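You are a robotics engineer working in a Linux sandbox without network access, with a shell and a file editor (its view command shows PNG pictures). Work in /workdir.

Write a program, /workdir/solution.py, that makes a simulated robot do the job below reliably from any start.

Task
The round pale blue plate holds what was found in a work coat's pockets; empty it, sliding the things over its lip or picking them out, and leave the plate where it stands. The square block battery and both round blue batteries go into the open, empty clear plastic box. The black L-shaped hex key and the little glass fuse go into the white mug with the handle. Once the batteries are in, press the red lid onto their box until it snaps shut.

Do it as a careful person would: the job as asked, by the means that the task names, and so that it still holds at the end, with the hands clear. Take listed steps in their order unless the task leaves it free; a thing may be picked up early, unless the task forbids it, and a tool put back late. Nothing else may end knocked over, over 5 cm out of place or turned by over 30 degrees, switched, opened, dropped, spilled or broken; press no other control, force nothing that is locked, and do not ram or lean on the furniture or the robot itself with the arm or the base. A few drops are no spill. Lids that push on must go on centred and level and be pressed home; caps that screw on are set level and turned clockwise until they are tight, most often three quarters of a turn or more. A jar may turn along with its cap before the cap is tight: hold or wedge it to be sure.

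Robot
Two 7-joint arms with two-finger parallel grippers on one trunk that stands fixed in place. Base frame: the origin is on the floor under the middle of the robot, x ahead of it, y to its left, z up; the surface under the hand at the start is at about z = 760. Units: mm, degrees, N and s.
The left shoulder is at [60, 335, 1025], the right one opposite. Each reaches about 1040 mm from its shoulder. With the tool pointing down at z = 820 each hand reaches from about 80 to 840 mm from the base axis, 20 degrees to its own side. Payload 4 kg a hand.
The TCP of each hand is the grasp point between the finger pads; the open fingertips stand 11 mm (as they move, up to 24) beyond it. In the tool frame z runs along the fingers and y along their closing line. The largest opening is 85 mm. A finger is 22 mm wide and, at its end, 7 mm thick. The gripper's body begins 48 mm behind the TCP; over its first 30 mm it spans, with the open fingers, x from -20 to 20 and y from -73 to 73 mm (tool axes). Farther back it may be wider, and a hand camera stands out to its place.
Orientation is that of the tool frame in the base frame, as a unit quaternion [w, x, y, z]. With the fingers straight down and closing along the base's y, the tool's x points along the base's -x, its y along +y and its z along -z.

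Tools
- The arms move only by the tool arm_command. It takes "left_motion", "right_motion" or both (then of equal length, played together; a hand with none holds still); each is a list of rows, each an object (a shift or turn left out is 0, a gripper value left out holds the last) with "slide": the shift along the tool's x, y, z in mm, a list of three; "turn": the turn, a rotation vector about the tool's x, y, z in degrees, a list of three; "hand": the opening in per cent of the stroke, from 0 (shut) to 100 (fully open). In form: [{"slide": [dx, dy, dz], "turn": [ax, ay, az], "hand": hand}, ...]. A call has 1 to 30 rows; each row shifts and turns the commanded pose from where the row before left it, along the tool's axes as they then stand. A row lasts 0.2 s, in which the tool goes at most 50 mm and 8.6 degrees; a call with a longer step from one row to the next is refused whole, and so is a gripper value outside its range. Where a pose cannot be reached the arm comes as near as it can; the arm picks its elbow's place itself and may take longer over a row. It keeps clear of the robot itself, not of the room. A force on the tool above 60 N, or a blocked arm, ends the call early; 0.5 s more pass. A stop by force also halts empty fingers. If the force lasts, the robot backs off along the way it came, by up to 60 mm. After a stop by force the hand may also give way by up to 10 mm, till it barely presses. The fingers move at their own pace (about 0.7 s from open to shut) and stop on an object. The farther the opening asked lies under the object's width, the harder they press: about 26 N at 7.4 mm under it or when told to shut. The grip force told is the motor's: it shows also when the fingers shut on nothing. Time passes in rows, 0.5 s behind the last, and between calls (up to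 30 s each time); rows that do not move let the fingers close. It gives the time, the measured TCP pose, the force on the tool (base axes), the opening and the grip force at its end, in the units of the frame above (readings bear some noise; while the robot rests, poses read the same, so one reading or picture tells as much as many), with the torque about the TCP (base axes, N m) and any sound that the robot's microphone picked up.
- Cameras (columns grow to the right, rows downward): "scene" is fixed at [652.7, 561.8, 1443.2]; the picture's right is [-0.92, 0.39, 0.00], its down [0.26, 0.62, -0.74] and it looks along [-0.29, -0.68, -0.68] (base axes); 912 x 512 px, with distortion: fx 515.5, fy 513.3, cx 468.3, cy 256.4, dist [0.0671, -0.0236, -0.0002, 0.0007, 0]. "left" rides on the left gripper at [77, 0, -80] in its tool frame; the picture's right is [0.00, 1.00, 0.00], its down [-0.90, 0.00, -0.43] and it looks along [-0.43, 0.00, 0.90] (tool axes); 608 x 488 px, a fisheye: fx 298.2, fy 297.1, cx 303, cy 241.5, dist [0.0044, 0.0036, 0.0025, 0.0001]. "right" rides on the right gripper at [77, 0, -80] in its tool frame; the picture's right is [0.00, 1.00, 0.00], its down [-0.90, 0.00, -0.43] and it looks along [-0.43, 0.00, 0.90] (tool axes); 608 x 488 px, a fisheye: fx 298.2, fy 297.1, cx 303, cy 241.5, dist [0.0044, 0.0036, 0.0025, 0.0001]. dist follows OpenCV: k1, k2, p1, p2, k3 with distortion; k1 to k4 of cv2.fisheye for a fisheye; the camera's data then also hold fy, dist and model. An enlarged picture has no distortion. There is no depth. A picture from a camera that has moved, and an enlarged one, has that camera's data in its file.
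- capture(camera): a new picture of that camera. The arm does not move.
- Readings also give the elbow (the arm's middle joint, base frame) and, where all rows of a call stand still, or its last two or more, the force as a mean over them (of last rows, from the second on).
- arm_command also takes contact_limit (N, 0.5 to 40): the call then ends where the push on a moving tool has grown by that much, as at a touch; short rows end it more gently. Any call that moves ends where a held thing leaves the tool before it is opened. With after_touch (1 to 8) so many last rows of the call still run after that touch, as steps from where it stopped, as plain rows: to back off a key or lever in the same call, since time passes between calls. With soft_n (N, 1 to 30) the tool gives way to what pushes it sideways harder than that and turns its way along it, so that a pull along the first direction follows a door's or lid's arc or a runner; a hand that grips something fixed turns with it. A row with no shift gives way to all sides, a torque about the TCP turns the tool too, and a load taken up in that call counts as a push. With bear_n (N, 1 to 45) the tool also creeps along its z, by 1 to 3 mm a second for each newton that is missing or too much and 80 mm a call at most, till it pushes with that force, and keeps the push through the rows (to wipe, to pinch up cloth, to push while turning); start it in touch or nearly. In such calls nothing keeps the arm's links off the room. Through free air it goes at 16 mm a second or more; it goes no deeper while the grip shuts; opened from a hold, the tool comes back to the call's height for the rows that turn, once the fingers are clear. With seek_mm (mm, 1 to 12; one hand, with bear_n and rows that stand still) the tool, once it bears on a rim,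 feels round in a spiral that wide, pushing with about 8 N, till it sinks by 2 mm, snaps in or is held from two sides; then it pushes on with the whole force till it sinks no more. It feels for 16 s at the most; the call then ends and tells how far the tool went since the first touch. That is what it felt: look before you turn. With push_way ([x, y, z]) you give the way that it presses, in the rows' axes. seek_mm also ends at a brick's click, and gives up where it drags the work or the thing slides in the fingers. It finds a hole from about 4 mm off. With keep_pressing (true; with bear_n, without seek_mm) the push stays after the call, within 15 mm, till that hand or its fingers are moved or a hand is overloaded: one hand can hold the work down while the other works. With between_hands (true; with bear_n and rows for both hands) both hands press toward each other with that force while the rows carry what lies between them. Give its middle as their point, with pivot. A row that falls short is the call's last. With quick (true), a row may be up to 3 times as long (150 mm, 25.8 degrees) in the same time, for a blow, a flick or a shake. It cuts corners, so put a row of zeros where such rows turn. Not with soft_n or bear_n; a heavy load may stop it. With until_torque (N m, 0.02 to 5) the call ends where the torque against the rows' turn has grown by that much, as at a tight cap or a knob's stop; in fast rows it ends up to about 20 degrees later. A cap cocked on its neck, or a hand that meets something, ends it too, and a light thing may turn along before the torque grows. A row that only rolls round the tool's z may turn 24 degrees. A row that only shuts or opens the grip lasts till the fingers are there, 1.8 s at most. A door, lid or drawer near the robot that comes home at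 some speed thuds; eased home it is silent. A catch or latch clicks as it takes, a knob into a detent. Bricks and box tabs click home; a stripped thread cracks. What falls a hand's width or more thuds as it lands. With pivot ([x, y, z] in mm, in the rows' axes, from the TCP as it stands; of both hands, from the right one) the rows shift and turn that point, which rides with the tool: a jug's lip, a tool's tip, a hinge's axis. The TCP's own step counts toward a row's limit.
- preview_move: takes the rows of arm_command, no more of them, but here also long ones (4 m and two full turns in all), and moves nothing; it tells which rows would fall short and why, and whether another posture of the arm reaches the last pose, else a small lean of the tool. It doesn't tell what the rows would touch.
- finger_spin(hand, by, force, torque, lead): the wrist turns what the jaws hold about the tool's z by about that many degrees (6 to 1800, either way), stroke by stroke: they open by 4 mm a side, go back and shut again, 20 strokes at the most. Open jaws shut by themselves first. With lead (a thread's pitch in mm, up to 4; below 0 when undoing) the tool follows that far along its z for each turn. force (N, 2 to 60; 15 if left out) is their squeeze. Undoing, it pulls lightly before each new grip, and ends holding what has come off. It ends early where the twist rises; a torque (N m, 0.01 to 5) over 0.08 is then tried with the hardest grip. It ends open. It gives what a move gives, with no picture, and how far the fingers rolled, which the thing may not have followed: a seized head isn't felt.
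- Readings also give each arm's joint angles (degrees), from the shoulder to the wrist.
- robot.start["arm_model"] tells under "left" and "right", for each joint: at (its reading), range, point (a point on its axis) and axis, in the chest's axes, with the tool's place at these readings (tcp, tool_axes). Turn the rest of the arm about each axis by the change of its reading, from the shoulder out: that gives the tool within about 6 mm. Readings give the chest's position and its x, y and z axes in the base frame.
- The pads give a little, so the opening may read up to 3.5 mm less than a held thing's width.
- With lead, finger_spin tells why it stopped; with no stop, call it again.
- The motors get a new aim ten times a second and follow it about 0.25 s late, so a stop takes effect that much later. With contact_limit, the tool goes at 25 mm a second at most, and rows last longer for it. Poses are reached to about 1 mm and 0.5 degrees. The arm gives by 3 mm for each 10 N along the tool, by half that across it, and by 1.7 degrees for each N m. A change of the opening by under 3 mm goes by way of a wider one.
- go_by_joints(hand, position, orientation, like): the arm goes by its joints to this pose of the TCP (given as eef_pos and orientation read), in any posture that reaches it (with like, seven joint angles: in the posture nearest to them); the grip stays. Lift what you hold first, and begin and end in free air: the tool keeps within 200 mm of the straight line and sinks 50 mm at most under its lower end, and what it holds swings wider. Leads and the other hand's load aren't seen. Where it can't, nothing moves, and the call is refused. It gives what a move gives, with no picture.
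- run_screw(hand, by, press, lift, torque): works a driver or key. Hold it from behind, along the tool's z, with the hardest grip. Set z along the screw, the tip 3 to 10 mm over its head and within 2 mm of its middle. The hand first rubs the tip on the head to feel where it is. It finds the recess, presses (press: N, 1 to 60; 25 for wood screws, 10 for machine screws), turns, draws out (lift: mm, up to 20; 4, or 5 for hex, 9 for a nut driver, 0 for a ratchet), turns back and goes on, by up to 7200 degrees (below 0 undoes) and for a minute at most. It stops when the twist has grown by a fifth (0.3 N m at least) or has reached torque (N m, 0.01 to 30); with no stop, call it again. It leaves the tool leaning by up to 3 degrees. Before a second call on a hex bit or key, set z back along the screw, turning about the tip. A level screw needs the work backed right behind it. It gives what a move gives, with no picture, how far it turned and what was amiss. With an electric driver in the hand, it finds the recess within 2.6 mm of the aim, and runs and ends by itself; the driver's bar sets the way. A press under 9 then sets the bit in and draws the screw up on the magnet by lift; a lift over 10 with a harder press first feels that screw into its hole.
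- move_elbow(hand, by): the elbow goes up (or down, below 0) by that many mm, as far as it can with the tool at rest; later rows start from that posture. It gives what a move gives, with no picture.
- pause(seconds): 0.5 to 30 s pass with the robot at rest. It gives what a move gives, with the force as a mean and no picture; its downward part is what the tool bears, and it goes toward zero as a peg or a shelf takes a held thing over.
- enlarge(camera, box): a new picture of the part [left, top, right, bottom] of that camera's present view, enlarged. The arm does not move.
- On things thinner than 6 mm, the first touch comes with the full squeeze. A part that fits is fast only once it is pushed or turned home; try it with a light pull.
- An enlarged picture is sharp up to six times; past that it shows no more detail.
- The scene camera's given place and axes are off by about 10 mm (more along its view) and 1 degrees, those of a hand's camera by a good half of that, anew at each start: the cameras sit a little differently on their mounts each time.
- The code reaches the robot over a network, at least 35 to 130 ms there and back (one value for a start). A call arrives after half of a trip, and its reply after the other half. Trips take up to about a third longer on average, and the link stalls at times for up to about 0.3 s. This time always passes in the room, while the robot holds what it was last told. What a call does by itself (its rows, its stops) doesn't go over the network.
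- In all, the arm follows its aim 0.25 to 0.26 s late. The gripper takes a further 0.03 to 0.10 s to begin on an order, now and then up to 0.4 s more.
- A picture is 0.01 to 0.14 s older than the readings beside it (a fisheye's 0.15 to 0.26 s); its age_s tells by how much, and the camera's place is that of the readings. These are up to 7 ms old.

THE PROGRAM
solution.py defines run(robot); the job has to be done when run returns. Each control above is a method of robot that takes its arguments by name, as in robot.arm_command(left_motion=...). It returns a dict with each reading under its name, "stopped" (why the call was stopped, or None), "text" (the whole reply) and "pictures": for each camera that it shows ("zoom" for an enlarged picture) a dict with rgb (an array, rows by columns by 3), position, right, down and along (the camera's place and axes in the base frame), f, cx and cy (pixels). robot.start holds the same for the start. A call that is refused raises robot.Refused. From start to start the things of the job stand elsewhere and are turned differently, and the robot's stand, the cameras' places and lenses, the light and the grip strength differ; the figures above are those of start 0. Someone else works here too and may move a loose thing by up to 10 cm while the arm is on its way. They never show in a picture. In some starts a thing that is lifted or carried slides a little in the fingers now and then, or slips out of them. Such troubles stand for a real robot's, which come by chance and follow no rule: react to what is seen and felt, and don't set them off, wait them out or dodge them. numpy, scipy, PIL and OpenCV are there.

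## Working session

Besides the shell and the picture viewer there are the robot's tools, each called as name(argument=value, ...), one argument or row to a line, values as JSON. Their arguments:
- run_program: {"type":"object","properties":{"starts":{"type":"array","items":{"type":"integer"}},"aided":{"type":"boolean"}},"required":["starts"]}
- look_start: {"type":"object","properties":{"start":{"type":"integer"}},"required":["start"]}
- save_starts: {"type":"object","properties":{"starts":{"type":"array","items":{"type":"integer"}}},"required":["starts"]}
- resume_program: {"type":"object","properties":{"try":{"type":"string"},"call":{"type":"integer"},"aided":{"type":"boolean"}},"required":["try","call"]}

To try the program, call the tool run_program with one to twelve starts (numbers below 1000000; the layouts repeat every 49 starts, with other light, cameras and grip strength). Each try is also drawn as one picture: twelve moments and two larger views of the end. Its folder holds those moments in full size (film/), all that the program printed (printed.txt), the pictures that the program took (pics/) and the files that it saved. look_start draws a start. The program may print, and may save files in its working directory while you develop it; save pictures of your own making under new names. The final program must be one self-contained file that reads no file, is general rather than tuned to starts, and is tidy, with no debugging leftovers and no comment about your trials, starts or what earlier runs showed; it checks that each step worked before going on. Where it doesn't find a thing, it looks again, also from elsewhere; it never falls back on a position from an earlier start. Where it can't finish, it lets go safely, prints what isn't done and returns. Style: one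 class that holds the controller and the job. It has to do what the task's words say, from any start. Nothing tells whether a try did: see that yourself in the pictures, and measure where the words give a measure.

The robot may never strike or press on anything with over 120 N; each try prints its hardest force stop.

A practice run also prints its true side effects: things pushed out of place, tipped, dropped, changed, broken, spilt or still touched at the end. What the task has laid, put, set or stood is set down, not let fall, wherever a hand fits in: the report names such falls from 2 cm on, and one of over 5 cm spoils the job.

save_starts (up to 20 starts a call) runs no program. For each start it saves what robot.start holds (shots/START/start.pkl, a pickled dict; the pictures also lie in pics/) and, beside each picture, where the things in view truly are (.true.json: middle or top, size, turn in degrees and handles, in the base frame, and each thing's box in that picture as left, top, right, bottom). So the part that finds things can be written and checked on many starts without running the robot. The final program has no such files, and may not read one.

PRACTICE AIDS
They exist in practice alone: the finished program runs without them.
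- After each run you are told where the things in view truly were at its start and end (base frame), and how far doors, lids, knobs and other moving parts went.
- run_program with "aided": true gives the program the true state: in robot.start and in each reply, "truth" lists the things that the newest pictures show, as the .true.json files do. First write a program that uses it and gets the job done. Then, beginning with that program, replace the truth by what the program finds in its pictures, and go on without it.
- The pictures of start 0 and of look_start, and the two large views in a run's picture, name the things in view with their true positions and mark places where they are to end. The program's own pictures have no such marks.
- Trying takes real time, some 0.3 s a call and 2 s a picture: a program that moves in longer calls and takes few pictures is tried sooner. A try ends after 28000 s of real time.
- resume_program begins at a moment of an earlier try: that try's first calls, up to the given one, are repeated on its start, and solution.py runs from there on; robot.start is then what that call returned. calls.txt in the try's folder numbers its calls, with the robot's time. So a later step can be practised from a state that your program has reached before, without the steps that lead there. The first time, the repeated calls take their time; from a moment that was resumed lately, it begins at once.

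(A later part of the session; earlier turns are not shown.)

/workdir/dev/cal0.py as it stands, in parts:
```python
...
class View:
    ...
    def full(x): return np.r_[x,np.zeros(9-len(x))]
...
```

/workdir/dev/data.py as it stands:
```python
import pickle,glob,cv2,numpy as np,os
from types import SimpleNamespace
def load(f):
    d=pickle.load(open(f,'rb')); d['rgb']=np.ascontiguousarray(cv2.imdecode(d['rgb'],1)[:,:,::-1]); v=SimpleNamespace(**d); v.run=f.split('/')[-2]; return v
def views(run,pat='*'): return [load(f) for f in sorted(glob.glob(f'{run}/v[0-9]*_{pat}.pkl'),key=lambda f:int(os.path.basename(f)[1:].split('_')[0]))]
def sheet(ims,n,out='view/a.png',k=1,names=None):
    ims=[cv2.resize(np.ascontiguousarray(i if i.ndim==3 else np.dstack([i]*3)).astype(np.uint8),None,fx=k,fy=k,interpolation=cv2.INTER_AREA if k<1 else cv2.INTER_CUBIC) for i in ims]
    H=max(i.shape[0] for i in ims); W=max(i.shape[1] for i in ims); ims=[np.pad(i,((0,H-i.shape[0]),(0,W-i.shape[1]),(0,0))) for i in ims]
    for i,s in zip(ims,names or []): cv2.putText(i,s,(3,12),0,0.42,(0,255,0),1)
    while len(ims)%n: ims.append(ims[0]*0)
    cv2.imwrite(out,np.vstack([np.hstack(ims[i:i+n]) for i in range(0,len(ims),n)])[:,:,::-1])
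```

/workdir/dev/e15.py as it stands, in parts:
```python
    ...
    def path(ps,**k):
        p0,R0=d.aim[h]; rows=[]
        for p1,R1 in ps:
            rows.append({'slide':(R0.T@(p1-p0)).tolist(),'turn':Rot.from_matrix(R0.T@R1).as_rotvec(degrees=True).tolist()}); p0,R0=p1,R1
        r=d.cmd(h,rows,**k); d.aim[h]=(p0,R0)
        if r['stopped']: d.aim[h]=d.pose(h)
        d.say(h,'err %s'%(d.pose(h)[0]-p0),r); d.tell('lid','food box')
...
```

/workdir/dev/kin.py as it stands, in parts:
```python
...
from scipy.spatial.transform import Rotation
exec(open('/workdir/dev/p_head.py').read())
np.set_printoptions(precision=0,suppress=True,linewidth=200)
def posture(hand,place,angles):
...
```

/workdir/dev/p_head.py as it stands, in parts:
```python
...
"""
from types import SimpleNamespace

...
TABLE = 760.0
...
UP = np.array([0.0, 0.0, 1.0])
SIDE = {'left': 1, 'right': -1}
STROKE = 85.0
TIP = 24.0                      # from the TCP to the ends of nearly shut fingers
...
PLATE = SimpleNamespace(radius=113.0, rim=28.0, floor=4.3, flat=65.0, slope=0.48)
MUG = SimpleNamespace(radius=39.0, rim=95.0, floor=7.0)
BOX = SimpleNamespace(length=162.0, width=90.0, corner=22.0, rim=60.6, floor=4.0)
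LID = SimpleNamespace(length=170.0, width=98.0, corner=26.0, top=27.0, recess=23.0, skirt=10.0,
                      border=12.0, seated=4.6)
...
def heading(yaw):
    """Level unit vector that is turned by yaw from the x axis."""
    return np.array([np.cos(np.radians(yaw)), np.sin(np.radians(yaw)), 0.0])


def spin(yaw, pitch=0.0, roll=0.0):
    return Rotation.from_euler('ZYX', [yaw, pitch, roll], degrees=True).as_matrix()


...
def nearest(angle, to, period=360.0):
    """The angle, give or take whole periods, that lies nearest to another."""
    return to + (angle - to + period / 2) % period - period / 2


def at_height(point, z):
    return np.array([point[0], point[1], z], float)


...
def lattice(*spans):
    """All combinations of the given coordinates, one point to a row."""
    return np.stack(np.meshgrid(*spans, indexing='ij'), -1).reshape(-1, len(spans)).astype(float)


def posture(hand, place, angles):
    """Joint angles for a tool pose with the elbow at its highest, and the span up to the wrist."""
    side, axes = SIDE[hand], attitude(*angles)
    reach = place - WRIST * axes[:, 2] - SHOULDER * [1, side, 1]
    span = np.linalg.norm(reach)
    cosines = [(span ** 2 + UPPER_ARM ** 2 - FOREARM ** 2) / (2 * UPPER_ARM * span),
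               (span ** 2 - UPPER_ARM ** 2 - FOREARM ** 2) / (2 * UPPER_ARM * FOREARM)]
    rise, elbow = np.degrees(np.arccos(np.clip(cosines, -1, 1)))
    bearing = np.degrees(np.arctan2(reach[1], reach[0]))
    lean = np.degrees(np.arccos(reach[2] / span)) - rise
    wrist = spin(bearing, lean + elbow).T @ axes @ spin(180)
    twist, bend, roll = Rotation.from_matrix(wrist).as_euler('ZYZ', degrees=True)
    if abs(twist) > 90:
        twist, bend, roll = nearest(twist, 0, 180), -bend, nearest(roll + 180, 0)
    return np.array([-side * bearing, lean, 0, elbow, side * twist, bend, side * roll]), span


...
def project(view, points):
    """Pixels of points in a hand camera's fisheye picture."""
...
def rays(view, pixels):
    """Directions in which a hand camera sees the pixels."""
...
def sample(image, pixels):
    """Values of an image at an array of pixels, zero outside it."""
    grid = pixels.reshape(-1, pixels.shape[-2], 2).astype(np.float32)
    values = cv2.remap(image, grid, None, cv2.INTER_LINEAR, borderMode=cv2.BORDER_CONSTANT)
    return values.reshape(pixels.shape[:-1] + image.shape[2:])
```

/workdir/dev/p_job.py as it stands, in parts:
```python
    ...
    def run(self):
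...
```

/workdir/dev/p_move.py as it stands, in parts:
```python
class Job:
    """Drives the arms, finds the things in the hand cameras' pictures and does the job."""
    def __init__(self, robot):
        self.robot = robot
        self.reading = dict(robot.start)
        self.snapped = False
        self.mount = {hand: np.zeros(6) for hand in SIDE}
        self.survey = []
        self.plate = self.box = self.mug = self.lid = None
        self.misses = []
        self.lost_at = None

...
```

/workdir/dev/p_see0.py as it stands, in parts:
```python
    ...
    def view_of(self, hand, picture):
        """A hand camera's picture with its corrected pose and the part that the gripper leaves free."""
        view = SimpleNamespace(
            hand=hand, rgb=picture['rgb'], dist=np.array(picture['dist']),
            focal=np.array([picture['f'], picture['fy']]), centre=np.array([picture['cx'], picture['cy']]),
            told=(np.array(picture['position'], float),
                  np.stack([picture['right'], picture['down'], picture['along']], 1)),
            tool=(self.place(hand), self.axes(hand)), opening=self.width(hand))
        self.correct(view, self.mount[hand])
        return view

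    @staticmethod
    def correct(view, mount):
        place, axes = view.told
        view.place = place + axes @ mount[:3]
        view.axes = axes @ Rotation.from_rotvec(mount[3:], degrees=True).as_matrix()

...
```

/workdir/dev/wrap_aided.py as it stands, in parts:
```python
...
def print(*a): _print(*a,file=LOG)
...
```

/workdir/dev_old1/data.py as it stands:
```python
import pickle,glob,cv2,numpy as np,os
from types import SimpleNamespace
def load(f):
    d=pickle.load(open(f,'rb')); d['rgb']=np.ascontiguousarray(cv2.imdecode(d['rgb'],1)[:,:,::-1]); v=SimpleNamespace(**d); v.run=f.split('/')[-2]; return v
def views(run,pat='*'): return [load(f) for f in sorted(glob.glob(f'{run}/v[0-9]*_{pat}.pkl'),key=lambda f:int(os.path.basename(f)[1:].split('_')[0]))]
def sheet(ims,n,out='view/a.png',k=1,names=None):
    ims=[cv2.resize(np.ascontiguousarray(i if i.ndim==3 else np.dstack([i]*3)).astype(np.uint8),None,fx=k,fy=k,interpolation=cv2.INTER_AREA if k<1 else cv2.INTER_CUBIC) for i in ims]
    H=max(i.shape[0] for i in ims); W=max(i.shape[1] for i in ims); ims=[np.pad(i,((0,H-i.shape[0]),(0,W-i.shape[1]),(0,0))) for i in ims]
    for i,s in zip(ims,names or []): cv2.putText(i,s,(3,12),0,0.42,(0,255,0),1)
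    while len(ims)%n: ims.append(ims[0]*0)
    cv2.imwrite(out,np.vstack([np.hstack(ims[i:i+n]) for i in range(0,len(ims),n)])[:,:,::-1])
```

```bash
cd /workdir && python3 - <<'E'
import sys; sys.path.insert(0,'dev')
from kin import *
import os
P={h:[] for h in SIDE}
for s in sorted(map(int,os.listdir('shots'))):
    d=pickle.load(open(f'shots/{s}/start.pkl','rb'))
    for h in SIDE:
        P[h].append(d[h+'_eef_pos'])
        j=np.array(d[h+'_joint angles']); n=posture(h,np.array(d[h+'_eef_pos']),(0,0))
        if abs(j[[0,2]]-n[[0,2]]).max()>70 or j[6]<0: print(s,h,np.array(d[h+'_eef_pos']),d[h+'_orientation'],j,d[h+'_width'])
for h in SIDE: print(h,np.min(P[h],0),np.max(P[h],0))
E
```

```text
0 right [ 404. -220. 1122.] [0.0, 0.0, 1.0, 0.0] [-38.  22. -81.  84.  21.  92. 139.] 85.3
4 left [ 385.  252. 1116.] [0.0, 0.0, 1.0, 0.0] [-50.  28. -98.  89.  28.  94. 133.] 85.5
16 left [ 477.  260. 1077.] [0.0, 0.0, 1.0, 0.0] [-33.  30. -71.  81.  28.  88. 144.] 85.2
22 left [ 430.  333. 1127.] [0.001, 0.0, 1.0, 0.0] [118. -23.  92.  85.  23.  94. 156.] 85.4
23 left [ 377.  264. 1145.] [0.0, 0.0, 1.0, 0.0] [ -49.   33. -107.   86.   33.  103.  127.] 84.9
27 left [ 416.  197. 1117.] [0.001, 0.0, 1.0, -0.001] [-30.  24. -77.  82.  23.  92. 136.] 85.1
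31 left [ 467.  278. 1067.] [0.001, 0.0, 1.0, 0.0] [135. -39.  87.  88.  39.  93. 134.] 85.4
32 left [ 449.  307. 1094.] [0.001, 0.0, 1.0, 0.0] [130. -43.  76.  88.  43. 102. 131.] 85.3
50 left [ 398.  230. 1117.] [0.001, 0.0, 1.0, 0.0] [-42.  27. -91.  86.  27.  94. 133.] 85.4
53 left [ 458.  293. 1088.] [0.001, 0.0, 1.0, 0.0] [131. -37.  85.  87.  37.  96. 137.] 85.1
60 left [ 392.  240. 1114.] [0.0, 0.0, 1.0, 0.0] [-46.  24. -90.  88.  24.  92. 137.] 85.2
66 left [ 381.  257. 1127.] [0.001, 0.0, 1.0, 0.0] [-51.  10. -74.  88.  10.  89. 157.] 85.2
73 left [ 396.  235. 1133.] [0.001, 0.0, 1.0, 0.0] [129. -25.  82.  87.  25.  96. 135.] 85.6
85 left [ 378.  263. 1172.] [0.001, 0.0, 1.0, 0.0] [122. -26.  73.  83.  26. 104. 136.] 85.2
200 left [ 457.  295. 1083.] [0.0, 0.0, 1.0, 0.0] [133. -45.  77.  88.  44. 101. 129.] 85.4
left [ 343.  135. 1066.] [ 494.  333. 1173.]
right [ 349. -220. 1067.] [ 454.  -36. 1176.]
```

```bash
cd /workdir
cat > dev/p_see1.py <<'E'

    def calibrate(self, hand, views, spot):
        """Find the mount's error that makes the rays to the same specks of the bench meet."""
        sift = cv2.SIFT_create(1500, contrastThreshold=0.015, enable_precise_upscale=True)
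        grid, specks, pairs = floor_grid(spot, 300, 0.9), [], []
        for view in views:
            pixels = project(view, grid)
            marks, codes = sift.detectAndCompute(sample(cv2.cvtColor(view.rgb, cv2.COLOR_RGB2GRAY), pixels),
                                                 (sample(view.free, pixels) > 0.99).astype(np.uint8))
            places = grid[0, 0] + [[0.9 * mark.pt[1], 0.9 * mark.pt[0], 0] for mark in marks]
            specks.append((view, places, codes))
        for (a, places_a, codes_a), (b, places_b, codes_b) in combinations(specks, 2):
            same = np.array([(best.queryIdx, best.trainIdx) for best, second
                             in cv2.BFMatcher().knnMatch(codes_a, codes_b, 2)
                             if best.distance < 0.75 * second.distance], int).reshape(-1, 2)
            places_a, places_b = places_a[same[:, 0]], places_b[same[:, 1]]
            near = np.linalg.norm(places_a - places_b, axis=1) < 35
            pairs.append((a, b, project(a, places_a[near]), project(b, places_b[near])))

        def misses(mount):
            gaps = []
            for view in views:
                self.correct(view, mount)
            for a, b, pixels_a, pixels_b in pairs:
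                ray_a, ray_b, base = rays(a, pixels_a), rays(b, pixels_b), b.place - a.place
                scale = np.hypot(*(np.linalg.norm(np.cross(base, ray), axis=1) for ray in (ray_a, ray_b)))
                gaps.append(a.focal[0] * (np.cross(ray_a, ray_b) @ base) / scale)
            return np.concatenate([*gaps, mount / [20, 20, 20, 2, 2, 2]])

        for slack in (2.0, 0.3):
            self.mount[hand] = least_squares(misses, self.mount[hand], loss='cauchy', f_scale=slack).x
        self.last_misses = misses(self.mount[hand])
E
python3 - <<'E'
s=open('/workdir/dev/p_head.py').read()
s=s.replace("from types import","from itertools import combinations\nfrom types import")
s=s.replace('''def posture(''','''def floor_grid(middle, reach, step):
    """A level square of points round a middle; its rows run along x, its columns along y."""
    span = np.arange(-round(reach / step), round(reach / step) + 1) * step
    return (middle + lattice(span, span, [0])).reshape(len(span), len(span), 3)


def posture(''')
s+='''

def unhidden(view):
    """1 where the picture shows the room, 0 where the gripper or the lens's rim hides it."""
    free = np.zeros(view.rgb.shape[:2], np.float32)
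    cv2.circle(free, np.rint(view.centre).astype(int), 300, 1.0, -1)
    place, axes = view.tool
    half = view.opening / 2
    tip = TIP + 3 - 13 * (view.opening / STROKE) ** 3
    for side in (1, -1):
        finger = [(14, half - 2, tip), (14, half + 10, tip), (14, half + 20, -12), (22, half + 24, -18),
                  (22, 85, -58), (22, 85, -75), (22, 8, -75), (14, half - 3, -22), (-13, half - 2, -15),
                  (-13, half - 2, tip)]
        corners = project(view, place + (np.array(finger) * [1, side, 1]) @ axes.T)
        cv2.fillConvexPoly(free, cv2.convexHull(np.rint(corners).astype(np.int32)), 0.0)
    free[-65:] = free[:3] = free[:, :3] = free[:, -3:] = 0
    return free
'''
open('/workdir/dev/p_head.py','w').write(s.replace("\n\n\n\n\ndef unhidden","\n\n\ndef unhidden").rstrip('\n')+'\n\n\n')
s=open('/workdir/dev/p_see0.py').read()
s=s.replace("        self.correct(view, self.mount[hand])\n","        self.correct(view, self.mount[hand])\n        view.free = unhidden(view)\n")
open('/workdir/dev/p_see0.py','w').write(s.rstrip('\n')+'\n')
E
cat > dev/off.py <<'E'
"""offline harness"""
import sys,os,time,glob,pickle; sys.path.insert(0,'/workdir/dev')
from data import *
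PARTS=['p_head','p_vis','p_move','p_see0','p_see1','p_see2','p_job']
src=''.join(open(f'/workdir/dev/{p}.py').read() for p in PARTS if os.path.exists(f'/workdir/dev/{p}.py'))
open('/workdir/dev/built.py','w').write(src)
from built import *
np.set_printoptions(precision=1,suppress=True,linewidth=200)
RUNS=sorted(r for r in glob.glob('/workdir/runs/0[2-9]*') if glob.glob(r+'/v02*') and '025_start69' not in r and '025_start107' not in r)
def job(): return Job(SimpleNamespace(start={}))
def true_plate(V):
    for v in V:
        if 'plate' in v.known: return at_height(v.known['plate']['centre'],TABLE)
    return at_height(np.array(V[0].known['block battery']['centre'])-[31.5,-35,0],TABLE)
def setup(run):
    V=views(run); J=job(); J.plate=true_plate(V); c=run+'/mount.pkl'
    for v in V: J.correct(v,np.zeros(6)); v.free=unhidden(v)
    J.survey=[v for v in V if 'survey' in v.tag]
    if os.path.exists(c): J.mount=pickle.load(open(c,'rb'))
    else:
        for h,s in (('left',[40,230,0]),('right',[10,-150,0])):
            t=time.time(); J.calibrate(h,[v for v in J.survey if v.hand==h],J.plate+s)
            print(run[-12:],h,J.mount[h].round(2).tolist(),len(J.last_misses),np.median(abs(J.last_misses)).round(2),round(time.time()-t,1))
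        pickle.dump(J.mount,open(c,'wb'))
    for v in V: J.correct(v,J.mount[v.hand]); v.free=unhidden(v)
    return J,V
def tagged(V,*t): return [v for v in V if any(x in v.tag for x in t)]
E
cd dev && python3 -c "
from off import *
for r in RUNS: J,V=setup(r)
S=[V[i] for i in (2,3,18,19,25,26,29,30,35,37,33,34) if i<len(V)]
sheet([v.rgb*(0.6+0.4*v.free[...,None])+(1-v.free[...,None])*[0,70,0] for v in S],4,'../view/a.png',0.6,[v.tag+' %d'%v.opening for v in S])
"
```

```text
s/023_start3 left [-3.53, 1.29, -0.33, 0.41, 0.35, -0.3] 3903 0.22 1.4
s/023_start3 right [0.64, 3.58, 3.68, -0.25, -0.33, 0.67] 2868 0.14 1.1
/024_start12 left [1.96, 1.5, 12.15, 0.45, 0.78, 0.53] 3543 0.23 1.5
/024_start12 right [-0.66, -0.86, -3.12, -0.43, -0.12, 0.3] 2072 0.17 1.0
/024_start16 left [-1.86, -1.82, 0.4, -0.04, 0.01, 0.27] 3466 0.25 1.2
/024_start16 right [2.02, 0.69, 0.86, 0.38, -0.04, 0.13] 2702 0.16 1.2
s/024_start4 left [-3.08, 4.46, 2.21, 0.85, -0.04, 0.43] 3919 0.25 1.4
s/024_start4 right [1.52, -0.9, 0.23, -0.09, 0.01, 0.01] 3511 0.16 1.3
s/024_start8 left [-1.26, 0.75, -2.59, -0.13, 0.41, -0.34] 4196 0.23 1.3
s/024_start8 right [-2.46, -1.95, 3.09, 0.0, -0.26, 0.18] 1726 0.17 1.1
025_start120 left [0.74, 0.35, 4.1, 0.1, 0.12, -0.17] 3504 0.22 1.4
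025_start120 right [1.52, 7.13, -1.03, -0.08, -0.03, 0.54] 2588 0.19 1.2
025_start133 left [-1.85, -1.13, 3.9, -0.42, -0.44, 0.36] 3336 0.26 1.3
025_start133 right [1.33, 7.66, 5.23, -0.08, 0.0, -0.09] 1949 0.16 1.1
/025_start57 left [-5.12, -2.48, 11.06, 0.11, -0.07, 0.21] 3893 0.23 1.4
/025_start57 right [0.32, 0.82, 9.6, -0.33, -0.01, -0.36] 2119 0.17 1.1
/025_start59 left [3.85, 4.91, 1.0, -0.51, 0.08, -0.19] 3329 0.23 1.3
/025_start59 right [2.47, -2.39, 2.06, -0.25, -0.08, -0.07] 1713 0.19 1.1
/025_start76 left [-0.28, -2.66, -1.28, -0.26, -0.09, 0.2] 3836 0.23 1.4
/025_start76 right [0.43, -6.8, 1.64, 0.07, 0.12, 0.06] 2058 0.15 1.1
/025_start82 left [-0.73, -0.39, 3.14, -0.37, 0.37, -0.18] 3925 0.22 1.4
/025_start82 right [0.69, 1.85, 1.92, 0.47, 0.35, -0.08] 2848 0.18 1.2
027_start107 left [5.31, 2.73, 5.61, 0.12, 0.03, 0.4] 3560 0.24 1.3
027_start107 right [6.41, 4.24, 3.23, 0.0, 0.37, 0.25] 2268 0.16 1.2
/027_start69 left [-0.26, -0.77, -7.14, -0.15, 0.53, 0.16] 3861 0.22 1.5
/027_start69 right [5.64, -1.45, -1.94, -0.67, -0.32, -0.07] 2667 0.14 1.2
```

View /workdir/view/a.png

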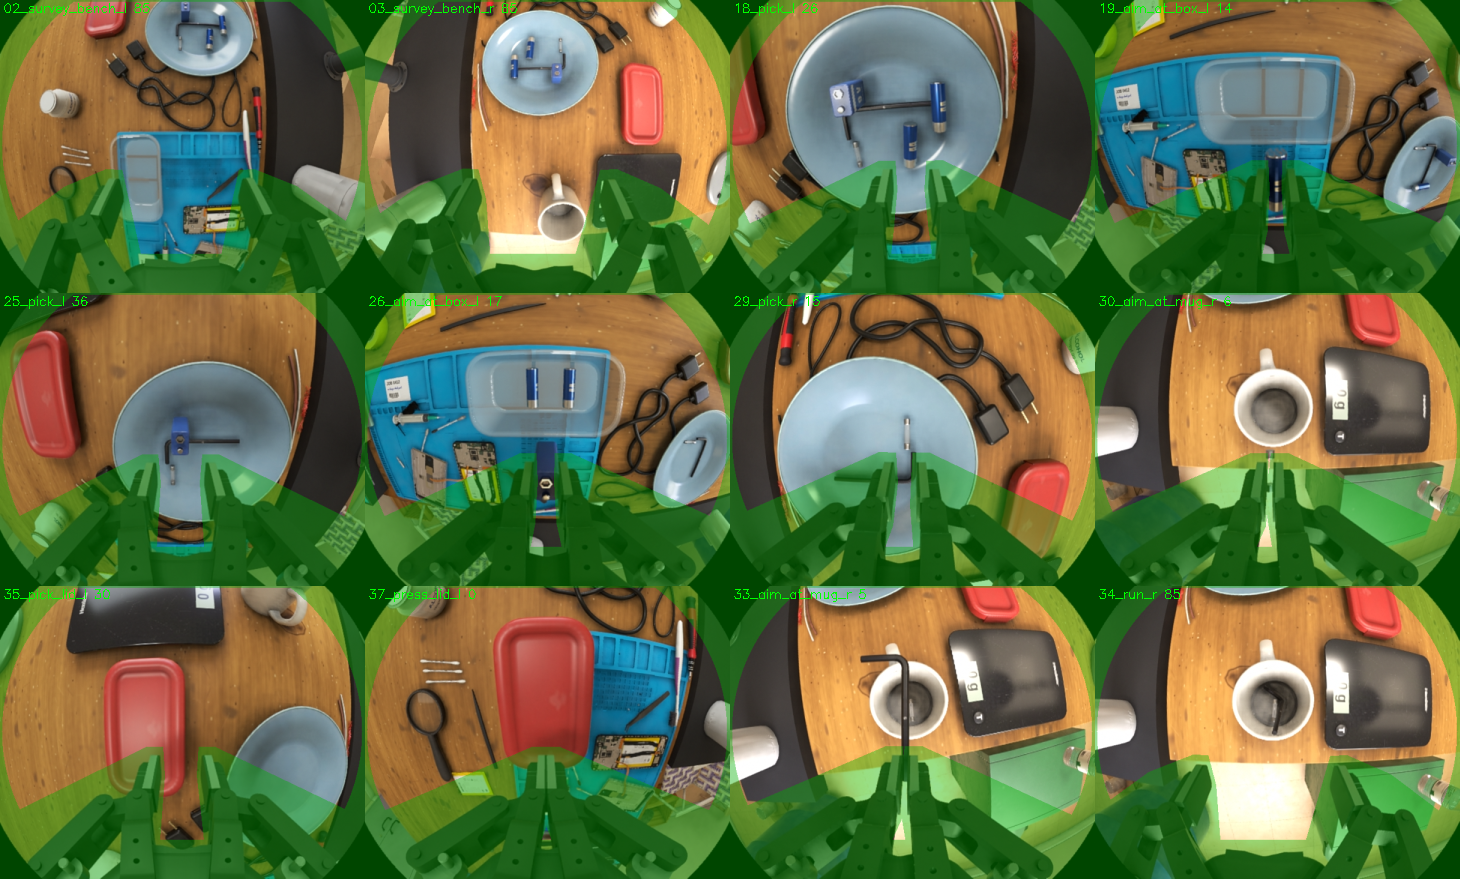

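```bash
cd /workdir/dev && python3 -c "
from off import *
ims=[];names=[]
for r in RUNS:
    J,V=setup(r)
    for v in (tagged(V,'locate_r')[0],tagged(V,'pick_r')[0]):
        c=np.array([x for x in v.truth if x['name']=='glass fuse'][0]['centre'],float)
        g=floor_grid(c,30,0.25); ims.append(cv2.remap(v.rgb,project(v,g).astype(np.float32),None,cv2.INTER_CUBIC)[40:-40]); names.append(r[-8:]+v.tag[:8])
sheet(ims,6,'../view/a.png',1,names)
"
```

```text
(no output)
```

View /workdir/view/a.png

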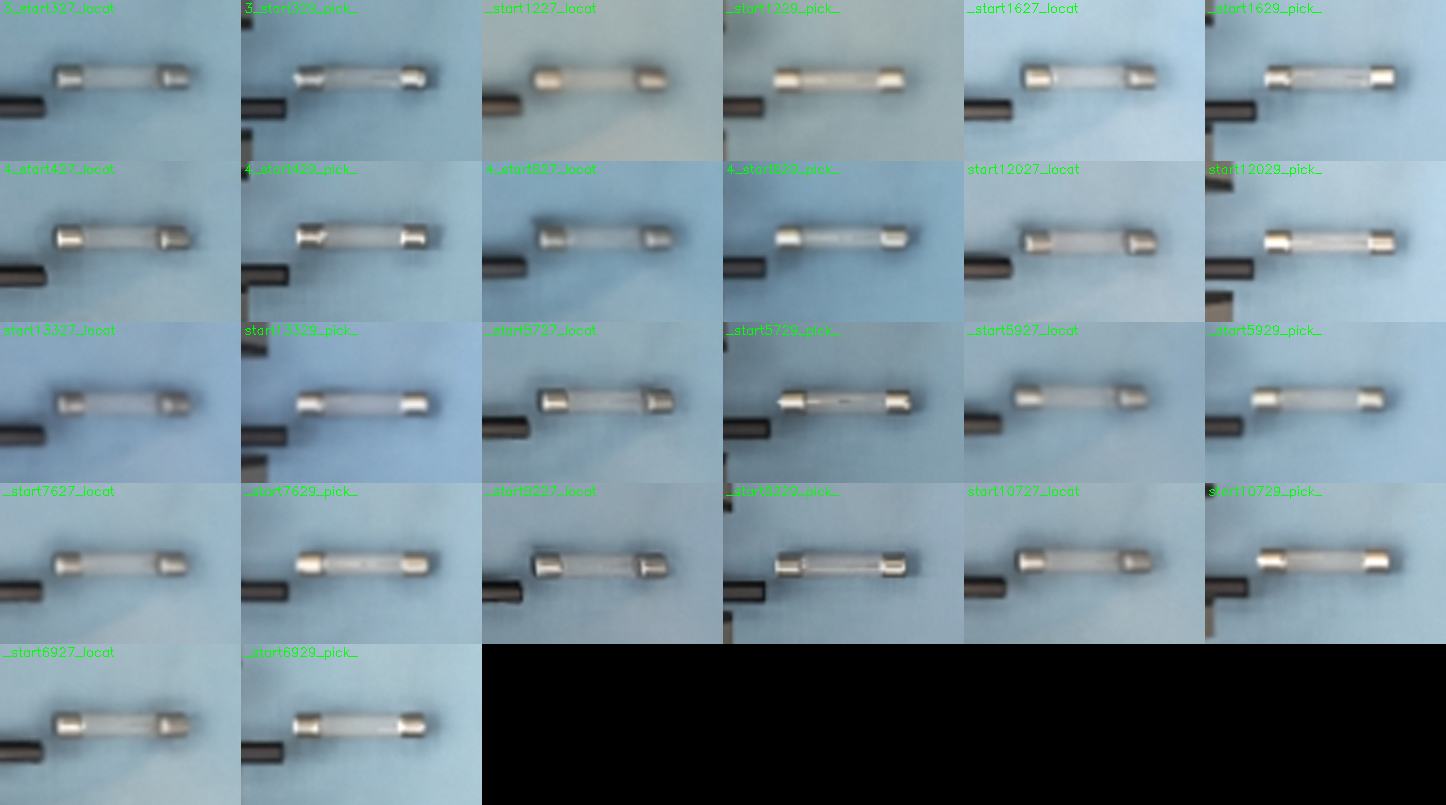

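```bash
cd /workdir/dev && python3 -c "
from off import *
ims=[];names=[]
for r in RUNS:
    J,V=setup(r); o=[]
    for h in SIDE:
        g=floor_grid(J.plate+[0,0,10],65,4); px=np.concatenate([sample(v.rgb,project(v,g))[sample(v.free,project(v,g))>.99] for v in J.survey if v.hand==h])
        L=np.log(px+8.); w=np.median(L-L[:,1:2],0); o+=[h,w[[0,2]].round(2).tolist(),np.median(px[:,1])]
        if h=='left': wl=w
    print(r[-8:],*o)
    if r in RUNS[1:8:2]:
      for v in (tagged(V,'locate_l')[0],tagged(V,'aim_at_box')[2]):
        L=np.log(cv2.GaussianBlur(v.rgb.astype(np.float32),(0,0),.7)+8)-wl.astype(np.float32)
        c=J.plate+[0,0,10] if 'locate' in v.tag else at_height(v.known['food box']['centre'],777)
        px=project(v,floor_grid(c,90,.8))
        ims+=[sample(v.rgb,px),np.clip(sample(L[...,2]-L[...,1],px)*200+60,0,255),np.clip(sample(L[...,2]-L[...,0],px)*150+128,0,255),np.clip(sample(L.max(2),px)*100-320,0,255)]
sheet(ims,8,'../view/a.png',1)
"
```

```text
3_start3 left [-0.2, 0.1] 127.0 right [-0.21, 0.11] 136.0
_start12 left [-0.1, 0.03] 147.0 right [-0.11, 0.02] 145.0
_start16 left [-0.18, 0.09] 155.0 right [-0.16, 0.08] 162.0
4_start4 left [-0.22, 0.16] 127.0 right [-0.17, 0.09] 132.0
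4_start8 left [-0.19, 0.1] 145.0 right [-0.22, 0.12] 127.0
start120 left [-0.12, 0.06] 156.0 right [-0.14, 0.08] 158.0
start133 left [-0.23, 0.17] 122.0 right [-0.19, 0.16] 130.0
_start57 left [-0.15, 0.11] 125.0 right [-0.17, 0.09] 122.0
_start59 left [-0.16, 0.1] 137.0 right [-0.17, 0.09] 142.0
_start76 left [-0.19, 0.1] 133.0 right [-0.16, 0.09] 143.0
_start82 left [-0.21, 0.12] 144.0 right [-0.15, 0.08] 129.0
start107 left [-0.14, 0.06] 126.0 right [-0.13, 0.08] 129.0
_start69 left [-0.18, 0.08] 127.0 right [-0.15, 0.07] 153.0
```

View /workdir/view/a.png

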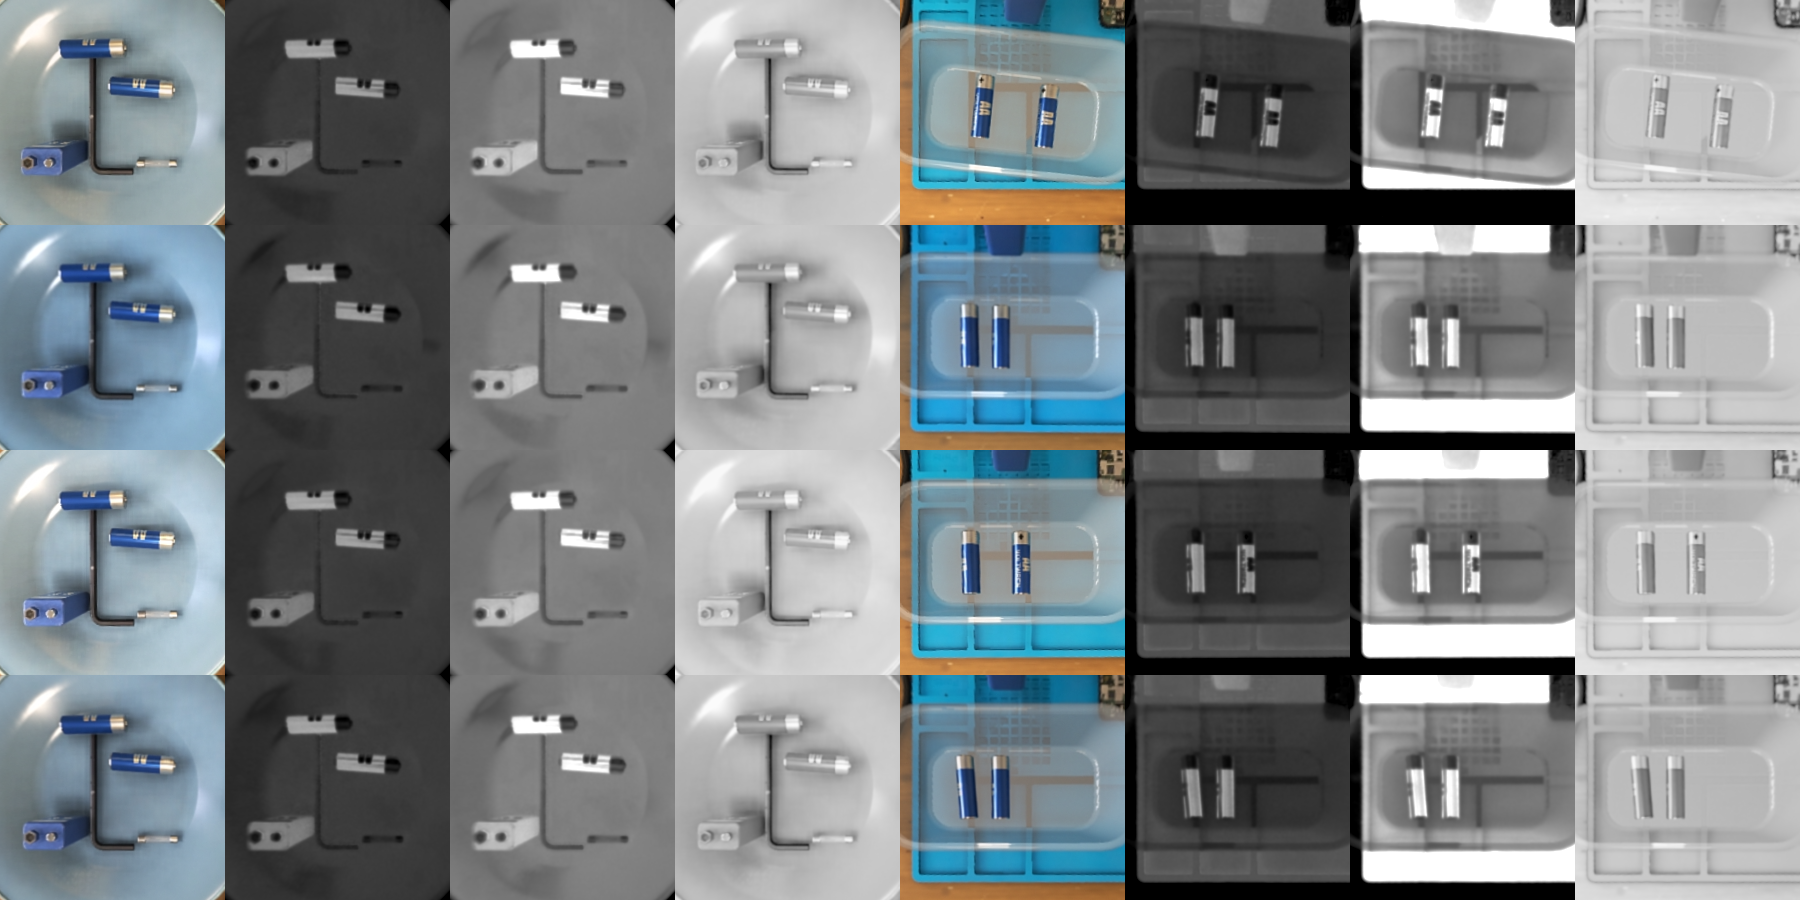

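```bash
cd /workdir/dev && python3 - <<'E'
s=open('p_head.py').read()
a=s.index("def unhidden(view)")
open('p_head.py','w').write(s[:a])
s=open('p_see0.py').read()
s=s.replace("        view.free = unhidden(view)\n","        view.free, view.tones = unhidden(view), tones(view.rgb, self.tint[hand])\n")
open('p_see0.py','w').write(s)
s=open('p_move.py').read()
s=s.replace("        self.survey = []\n","        self.tint = {hand: np.zeros(3) for hand in SIDE}\n        self.survey = []\n")
open('p_move.py','w').write(s)
s=open('off.py').read()
s=s.replace("    for v in V: J.correct(v,J.mount[v.hand]); v.free=unhidden(v)\n","""    for v in V: J.correct(v,J.mount[v.hand]); v.free=unhidden(v)
    for h in SIDE: J.balance(h,[v for v in J.survey if v.hand==h])
    for v in V: v.tones=tones(v.rgb,J.tint[v.hand])
""")
s+='''
def truth(v,name):
    c=[x for x in v.truth if x['name']==name]; return c[0] if c else v.known.get(name)
def draw(v,shape,at,axes,im=None,col=(0,255,0)):
    im=v.rgb.copy() if im is None else im
    for p in project(v,silhouette(shape,at,axes,v.place)[0]): cv2.circle(im,tuple(np.rint(p).astype(int)),1,col,-1)
    return im
'''
open('off.py','w').write(s)
E
cat > p_vis.py <<'E'
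def unhidden(view):
    """1 where the picture shows the room, 0 where the gripper or the lens's rim hides it."""
    free = np.zeros(view.rgb.shape[:2], np.float32)
    cv2.circle(free, np.rint(view.centre).astype(int), 310, 1.0, -1)
    place, axes = view.tool
    half, tip = view.opening / 2, TIP + 2 - 13 * (view.opening / STROKE) ** 3
    finger = np.array([(13, half - 1, tip), (13, half + 9, tip), (14, half + 19, -8), (20, half + 23, -26),
                       (22, 80, -62), (22, 80, -90), (22, 8, -90), (14, half - 2, -25), (-13, half - 1, -15),
                       (-13, half - 1, tip)])
    for side in (1, -1):
        corners = project(view, place + (finger * [1, side, 1]) @ axes.T)
        cv2.fillPoly(free, [np.rint(corners).astype(np.int32)], 0.0)
    free[-65:] = free[:3] = free[:, :3] = free[:, -3:] = 0
    return free


def tones(rgb, tint):
    """Measures of colour whose steps do not depend on how bright the light is."""
    logs = np.log(cv2.GaussianBlur(rgb.astype(np.float32), (0, 0), 0.6) + 8) - np.float32(tint)
    red, green, blue = cv2.split(logs)
    return {'blue': blue - red, 'violet': blue - green, 'red': red - np.maximum(green, blue),
            'pale': logs.min(axis=2), 'dark': -logs.max(axis=2), 'grey': -np.abs(blue - red + 0.1)}


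def outline(tone, length, width, corner, rings=((0, 0),), spacing=4.0):
    """A rounded block as rings of (height, inset), with the tone that is stronger inside than round it."""
    points, normals = [], []
    for quarter, (across, along) in enumerate([(length, width), (width, length)] * 2):
        straight = np.arange(spacing / 2, along - 2 * corner, spacing) - along / 2 + corner
        arc = np.linspace(0, 90, int(corner * np.pi / 2 / spacing) + 2)[:-1]
        outward = np.array([heading(0)] * len(straight) + [heading(angle) for angle in arc])
        core = np.c_[np.full(len(outward), across / 2 - corner),
                     np.r_[straight, np.full(len(arc), along / 2 - corner)], np.zeros(len(outward))]
        points.append((core + corner * outward) @ spin(90 * quarter).T)
        normals.append(outward @ spin(90 * quarter).T)
    points, normals = np.vstack(points), np.vstack(normals)
    return SimpleNamespace(tone=tone, normals=normals,
                           rings=np.array([points + height * UP - inset * normals for height, inset in rings]))


OUTLINES = {
    'plate': outline('blue', 2 * PLATE.radius, 2 * PLATE.radius, PLATE.radius),
    'mug': outline('pale', 2 * MUG.radius, 2 * MUG.radius, MUG.radius, ((0, 0), (5 - MUG.rim, 1)), 3),
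    'box': outline('pale', BOX.length, BOX.width, BOX.corner),
    'lid': outline('red', LID.length, LID.width, LID.corner, ((-2, 0), (LID.skirt - LID.top, 0))),
}


def silhouette(shape, at, axes, eye):
    """Points and outward normals of the edge that a shape shows to an eye."""
    eye = (eye - at) @ axes
    flat = eye + (shape.rings - eye) * (eye[2] / (eye[2] - shape.rings[..., 2:]))
    outermost = np.argmax(np.sum(flat * shape.normals, axis=2), axis=0)
    return at + shape.rings[outermost, np.arange(len(outermost))] @ axes.T, shape.normals @ axes.T


def scan_outline(views, shape, middle, reach, yaws):
    """The place at the middle's height and the yaw at which a level outline meets the most edges."""
    step, size = 2.0, np.linalg.norm(shape.rings[0], axis=1).max() + 2
    grid = floor_grid(middle, reach + size, step)
    field, count = np.zeros((2, *grid.shape[:2]), np.float32), 0.5
    for view in views:
        pixels = project(view, grid)
        slope = -np.array(np.gradient(cv2.GaussianBlur(sample(view.tones[shape.tone], pixels), (0, 0), 0.8)))
        seen = cv2.erode(sample(view.free, pixels), None)
        field += seen * slope / (np.hypot(*slope) + 0.05)
        count = count + seen
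    field, half = np.float32(field / count), int(size / step) + 1
    near = np.linalg.norm(grid - middle, axis=2) <= reach
    finds = []
    for yaw in yaws:
        kernels = np.zeros((2, 2 * half + 1, 2 * half + 1), np.float32)
        rows, columns, _ = np.rint(shape.rings[0] @ spin(yaw).T / step).astype(int).T + half
        kernels[:, rows, columns] = (shape.normals @ spin(yaw).T).T[:2] / len(rows)
        score = near * sum(cv2.filter2D(part, -1, kernel) for part, kernel in zip(field, kernels))
        finds.append((score.max(), grid[np.unravel_index(score.argmax(), score.shape)], yaw))
    return max(finds, key=lambda find: find[0])[1:]


def fit_outline(views, shape, at, axes, freedom, reaches=(5, 3, 2, 2)):
    """Draw a pose to the edges in the views, within the freedom (three shifts, three turns) that it has.

    Gives the place, the axes and the share of the outline in sight that lies on an edge.
    """
    change, stiffness = np.zeros(6), np.diag(2.0 / np.square(freedom))
    for reach in reaches:
        rows, gaps, strengths = [], [], []
        for view in views:
            points, normals = silhouette(shape, at, axes, view.place)
            steps = np.linspace(-reach, reach, 33)
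            pixels = project(view, points[:, None] + normals[:, None] * steps[:, None])
            slope = -np.gradient(sample(view.tones[shape.tone], pixels), axis=1)
            slope /= np.linalg.norm(pixels[:, 17] - pixels[:, 16], axis=1)[:, None]
            peak = np.argmax(slope * (1 - 0.4 * (steps / reach) ** 2), axis=1)
            strength = slope[np.arange(len(peak)), peak]
            crest = np.maximum(slope - 0.6 * strength[:, None], 1e-9) * (abs(steps - steps[peak, None]) < 1.5)
            edges = points + normals * (crest @ steps / crest.sum(axis=1))[:, None]
            across = np.cross(edges - view.place, np.cross(axes[:, 2], normals))
            across /= np.linalg.norm(across, axis=1)[:, None]
            seen = sample(view.free, pixels).min(axis=1) > 0.99
            rows.append(np.c_[across, np.radians(np.cross(points - at, across))][seen])
            gaps.append(np.sum(across * (edges - points), axis=1)[seen])
            strengths.append(strength[seen])
        rows, gaps, strengths = np.vstack(rows), np.concatenate(gaps), np.concatenate(strengths)
        step = np.zeros(6)
        for slack in (reach, reach / 2, reach / 4, reach / 4):
            weighted = rows.T * np.clip(strengths / 0.08, 0, 1) / (1 + ((gaps - rows @ step) / slack) ** 2) ** 2
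            step = np.linalg.solve(weighted @ rows + stiffness, weighted @ gaps - stiffness @ change)
        change += step
        at, axes = at + step[:3], Rotation.from_rotvec(step[3:], degrees=True).as_matrix() @ axes
    on_edge = (strengths > 0.03) & (abs(gaps - rows @ step) < 1.2)
    return at, axes, on_edge.sum() / max(len(on_edge), 0.5 * len(shape.normals))


E
cat >> p_see1.py <<'E'

    def balance(self, hand, views):
        """Take the camera's colour cast from the plate."""
        grid = floor_grid(self.plate + 10 * UP, 65, 4)
        colours = np.concatenate([sample(view.rgb, project(view, grid))[sample(view.free, project(view, grid)) > 0.99]
                                  for view in views])
        logs = np.log(colours + 8.0)
        self.tint[hand] = np.median(logs - logs[:, 1:2], axis=0) - [-0.17, 0, 0.09]
E
cat > t1.py <<'E'
from off import *
LEVEL=[20,20,.01,.01,.01,20]
for r in RUNS:
    J,V=setup(r); o=[r[-8:]]
    t=time.time()
    for kind,name,z,mid,reach,yaws in (('plate','plate',788,[450,0],300,[0]),('box','food box',826.6,J.plate[:2]+[60,270],230,range(0,180,3)),('mug','mug',855,J.plate[:2]+[0,-250],230,[0]),('lid','lid',787,J.plate[:2]+[150,0],300,range(0,180,3))):
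        S=J.survey if kind in('lid','plate') else [v for v in J.survey if v.hand==('left' if kind=='box' else 'right')]
        sh=OUTLINES[kind]; at,yaw=scan_outline(S,sh,np.r_[mid,z],reach,yaws)
        at,ax,q=fit_outline(S,sh,at,spin(yaw),[20,20,3,.01,.01,20])
        T=V[-1].known.get(name) if kind=='plate' else next((v.known[name] for v in V if name in v.known),None)
        if T is None: T={'centre':J.plate,'yaw':0}
        c=np.array(T['centre'],float)-(17*heading(T['yaw']) if kind=='mug' else 0)
        o+=[kind,(at-at_height(c,z)),'%.1f'%(nearest(np.degrees(np.arctan2(ax[1,0],ax[0,0]))-T['yaw'],0,180)*(kind in('box','lid'))),'%.2f'%q,'|']
    print(*o,'%.1f'%(time.time()-t))
E
python3 t1.py
```

```text
3_start3 plate [-1.3  1.6 -0.3] -0.0 0.60 | box [-0.6  0.3 -0.2] 0.0 0.88 | mug [1.6 0.3 1.8] 0.0 0.86 | lid [ 0.7 -1.5 -3.2] 0.0 0.84 | 1.7
_start12 plate [-0.8  0.3 -0.7] 0.0 0.57 | box [-0.1 -0.6 -0.8] -0.3 0.88 | mug [1.  1.5 2. ] 0.0 0.99 | lid [ 0.1 -1.9 -2.2] 0.3 0.88 | 1.7
_start16 plate [-0.   1.8 -0.7] 0.0 0.62 | box [-0.5 -0.9  0. ] 0.1 0.88 | mug [-0.8  2.4  1. ] -0.0 0.84 | lid [ 1.1 -0.6 -4.2] -0.1 0.89 | 1.6
4_start4 plate [-1.4 -1.2  0.2] 0.0 0.75 | box [-0.2 -0.6  0.5] -0.2 0.90 | mug [-1.4  1.8  2.2] 0.0 0.89 | lid [ 0.1 -2.3 -3.4] 0.0 0.89 | 1.6
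4_start8 plate [-1.8  2.6 -0.4] -0.0 0.70 | box [-0.9  0.3 -0.6] 0.1 0.89 | mug [ 1.1 -0.7  2.4] 0.0 0.89 | lid [-0.3 -1.7 -1. ] 0.6 0.89 | 1.7
start120 plate [ 1.4  2.1 -0.9] -0.0 0.74 | box [-0.1  0.1 -0.9] 0.2 0.91 | mug [1.7 1.8 1.4] -0.0 0.97 | lid [ 1.2 -1.  -2.1] 0.2 0.84 | 1.6
start133 plate [-0.9  2.6 -0.6] 0.0 0.77 | box [-0.5 -0.8 -0.8] -0.0 0.92 | mug [1.5 1.9 2.6] -0.0 0.95 | lid [ 0.9 -1.6 -2.6] 0.5 0.85 | 1.7
_start57 plate [ 0.4  1.7 -0.1] 0.0 0.63 | box [ 0.  -0.   0.1] 0.1 0.88 | mug [ 1.3 -0.1  1.7] 0.0 0.90 | lid [ 1.4 -0.6 -2.8] 0.3 0.88 | 1.7
_start59 plate [-0.2  0.7 -0.2] 0.0 0.55 | box [-1.3 -0.9  0.3] 1.5 0.85 | mug [0.9 1.2 2.8] -0.0 0.96 | lid [ 0.4 -2.3 -2.3] 0.4 0.89 | 1.5
_start76 plate [ 0.4  0.7 -0.4] -0.0 0.65 | box [-0.1 -1.1 -0.9] -0.0 0.88 | mug [0.  0.1 1.6] 0.0 0.84 | lid [ 1.2 -2.  -3.4] 0.4 0.88 | 1.7
_start82 plate [-0.1 -1.3 -0.4] -0.0 0.81 | box [-0.7 -1.  -0.3] 0.0 0.93 | mug [0.8 0.2 1. ] 0.0 0.99 | lid [ 1.4 -2.3 -2.8] 0.4 0.88 | 1.5
start107 plate [-1.2  0.  -0.4] -0.0 0.63 | box [-0.2 -1.1  0.1] -0.4 0.92 | mug [ 0.2 -0.1  1.7] -0.0 0.98 | lid [ 0.  -2.7 -2.7] 0.2 0.86 | 1.7
_start69 plate [-0.6  0.6  0.1] 0.0 0.61 | box [-0.8 -0.3  0. ] -0.1 0.89 | mug [ 0.9 -0.5  1.8] 0.0 0.79 | lid [ 0.3 -2.1 -1.5] 0.3 0.83 | 1.6
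```

```bash
cd /workdir/dev && cat > t2.py <<'E'
from off import *
ims=[]
for r in RUNS[:12:4]:
    J,V=setup(r)
    for tag,kind,name,z in (('locate_l','plate','plate',788),('aim_at_box','box','food box',826.6),('aim_at_mug','mug','mug',855),('pick_lid','lid','lid',787),('press_lid','lid','lid',None)):
        v=tagged(V,tag)[0]; T=truth(v,name) or {'centre':J.plate,'yaw':0}
        z=z or T['foot_top_z'][1]
        c=at_height(np.array(T['centre'],float)-(17*heading(T['yaw']) if kind=='mug' else 0),z)
        sh=OUTLINES[kind]; at,ax,q=fit_outline([v],sh,c,spin(T['yaw']),[20,20,.01,.01,.01,20])
        P=project(v,silhouette(sh,at,ax,v.place)[0]); lo=np.maximum(P.min(0).astype(int)-12,0); hi=P.max(0).astype(int)+12
        im=v.rgb[lo[1]:hi[1],lo[0]:hi[0]]; k=370/max(im.shape); im=cv2.resize(im,None,fx=k,fy=k,interpolation=cv2.INTER_CUBIC)
        for p in (P-lo+.5)*k-.5: cv2.circle(im,tuple(np.rint(p).astype(int)),0,(0,255,0),-1)
        ims.append(im); print(r[-8:],tag,at-c,round(q,2))
sheet(ims,5,'../view/a.png',1)
E
python3 t2.py
```

```text
3_start3 locate_l [-0.4  2.  -0. ] 0.98
3_start3 aim_at_box [-0.1  0.1 -0. ] 0.81
3_start3 aim_at_mug [ 0.8 -2.3  0. ] 0.87
3_start3 pick_lid [-0.8 -0.4 -0. ] 0.78
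3_start3 press_lid [-0.2  1.1  0. ] 0.88
4_start8 locate_l [-0.2  1.  -0. ] 0.99
4_start8 aim_at_box [-0.3  0.  -0. ] 0.77
4_start8 aim_at_mug [ 0.3 -2.8  0. ] 0.64
4_start8 pick_lid [-0.5 -0.2 -0. ] 0.73
4_start8 press_lid [ 0.8  2.8 -0. ] 0.6
_start59 locate_l [-0.4  1.1 -0. ] 1.0
_start59 aim_at_box [-1.   0.2 -0. ] 0.74
_start59 aim_at_mug [1.1 0.6 0. ] 0.63
_start59 pick_lid [-0.8 -0.9 -0. ] 0.74
_start59 press_lid [-2.1 -0.3 -0. ] 0.74
```

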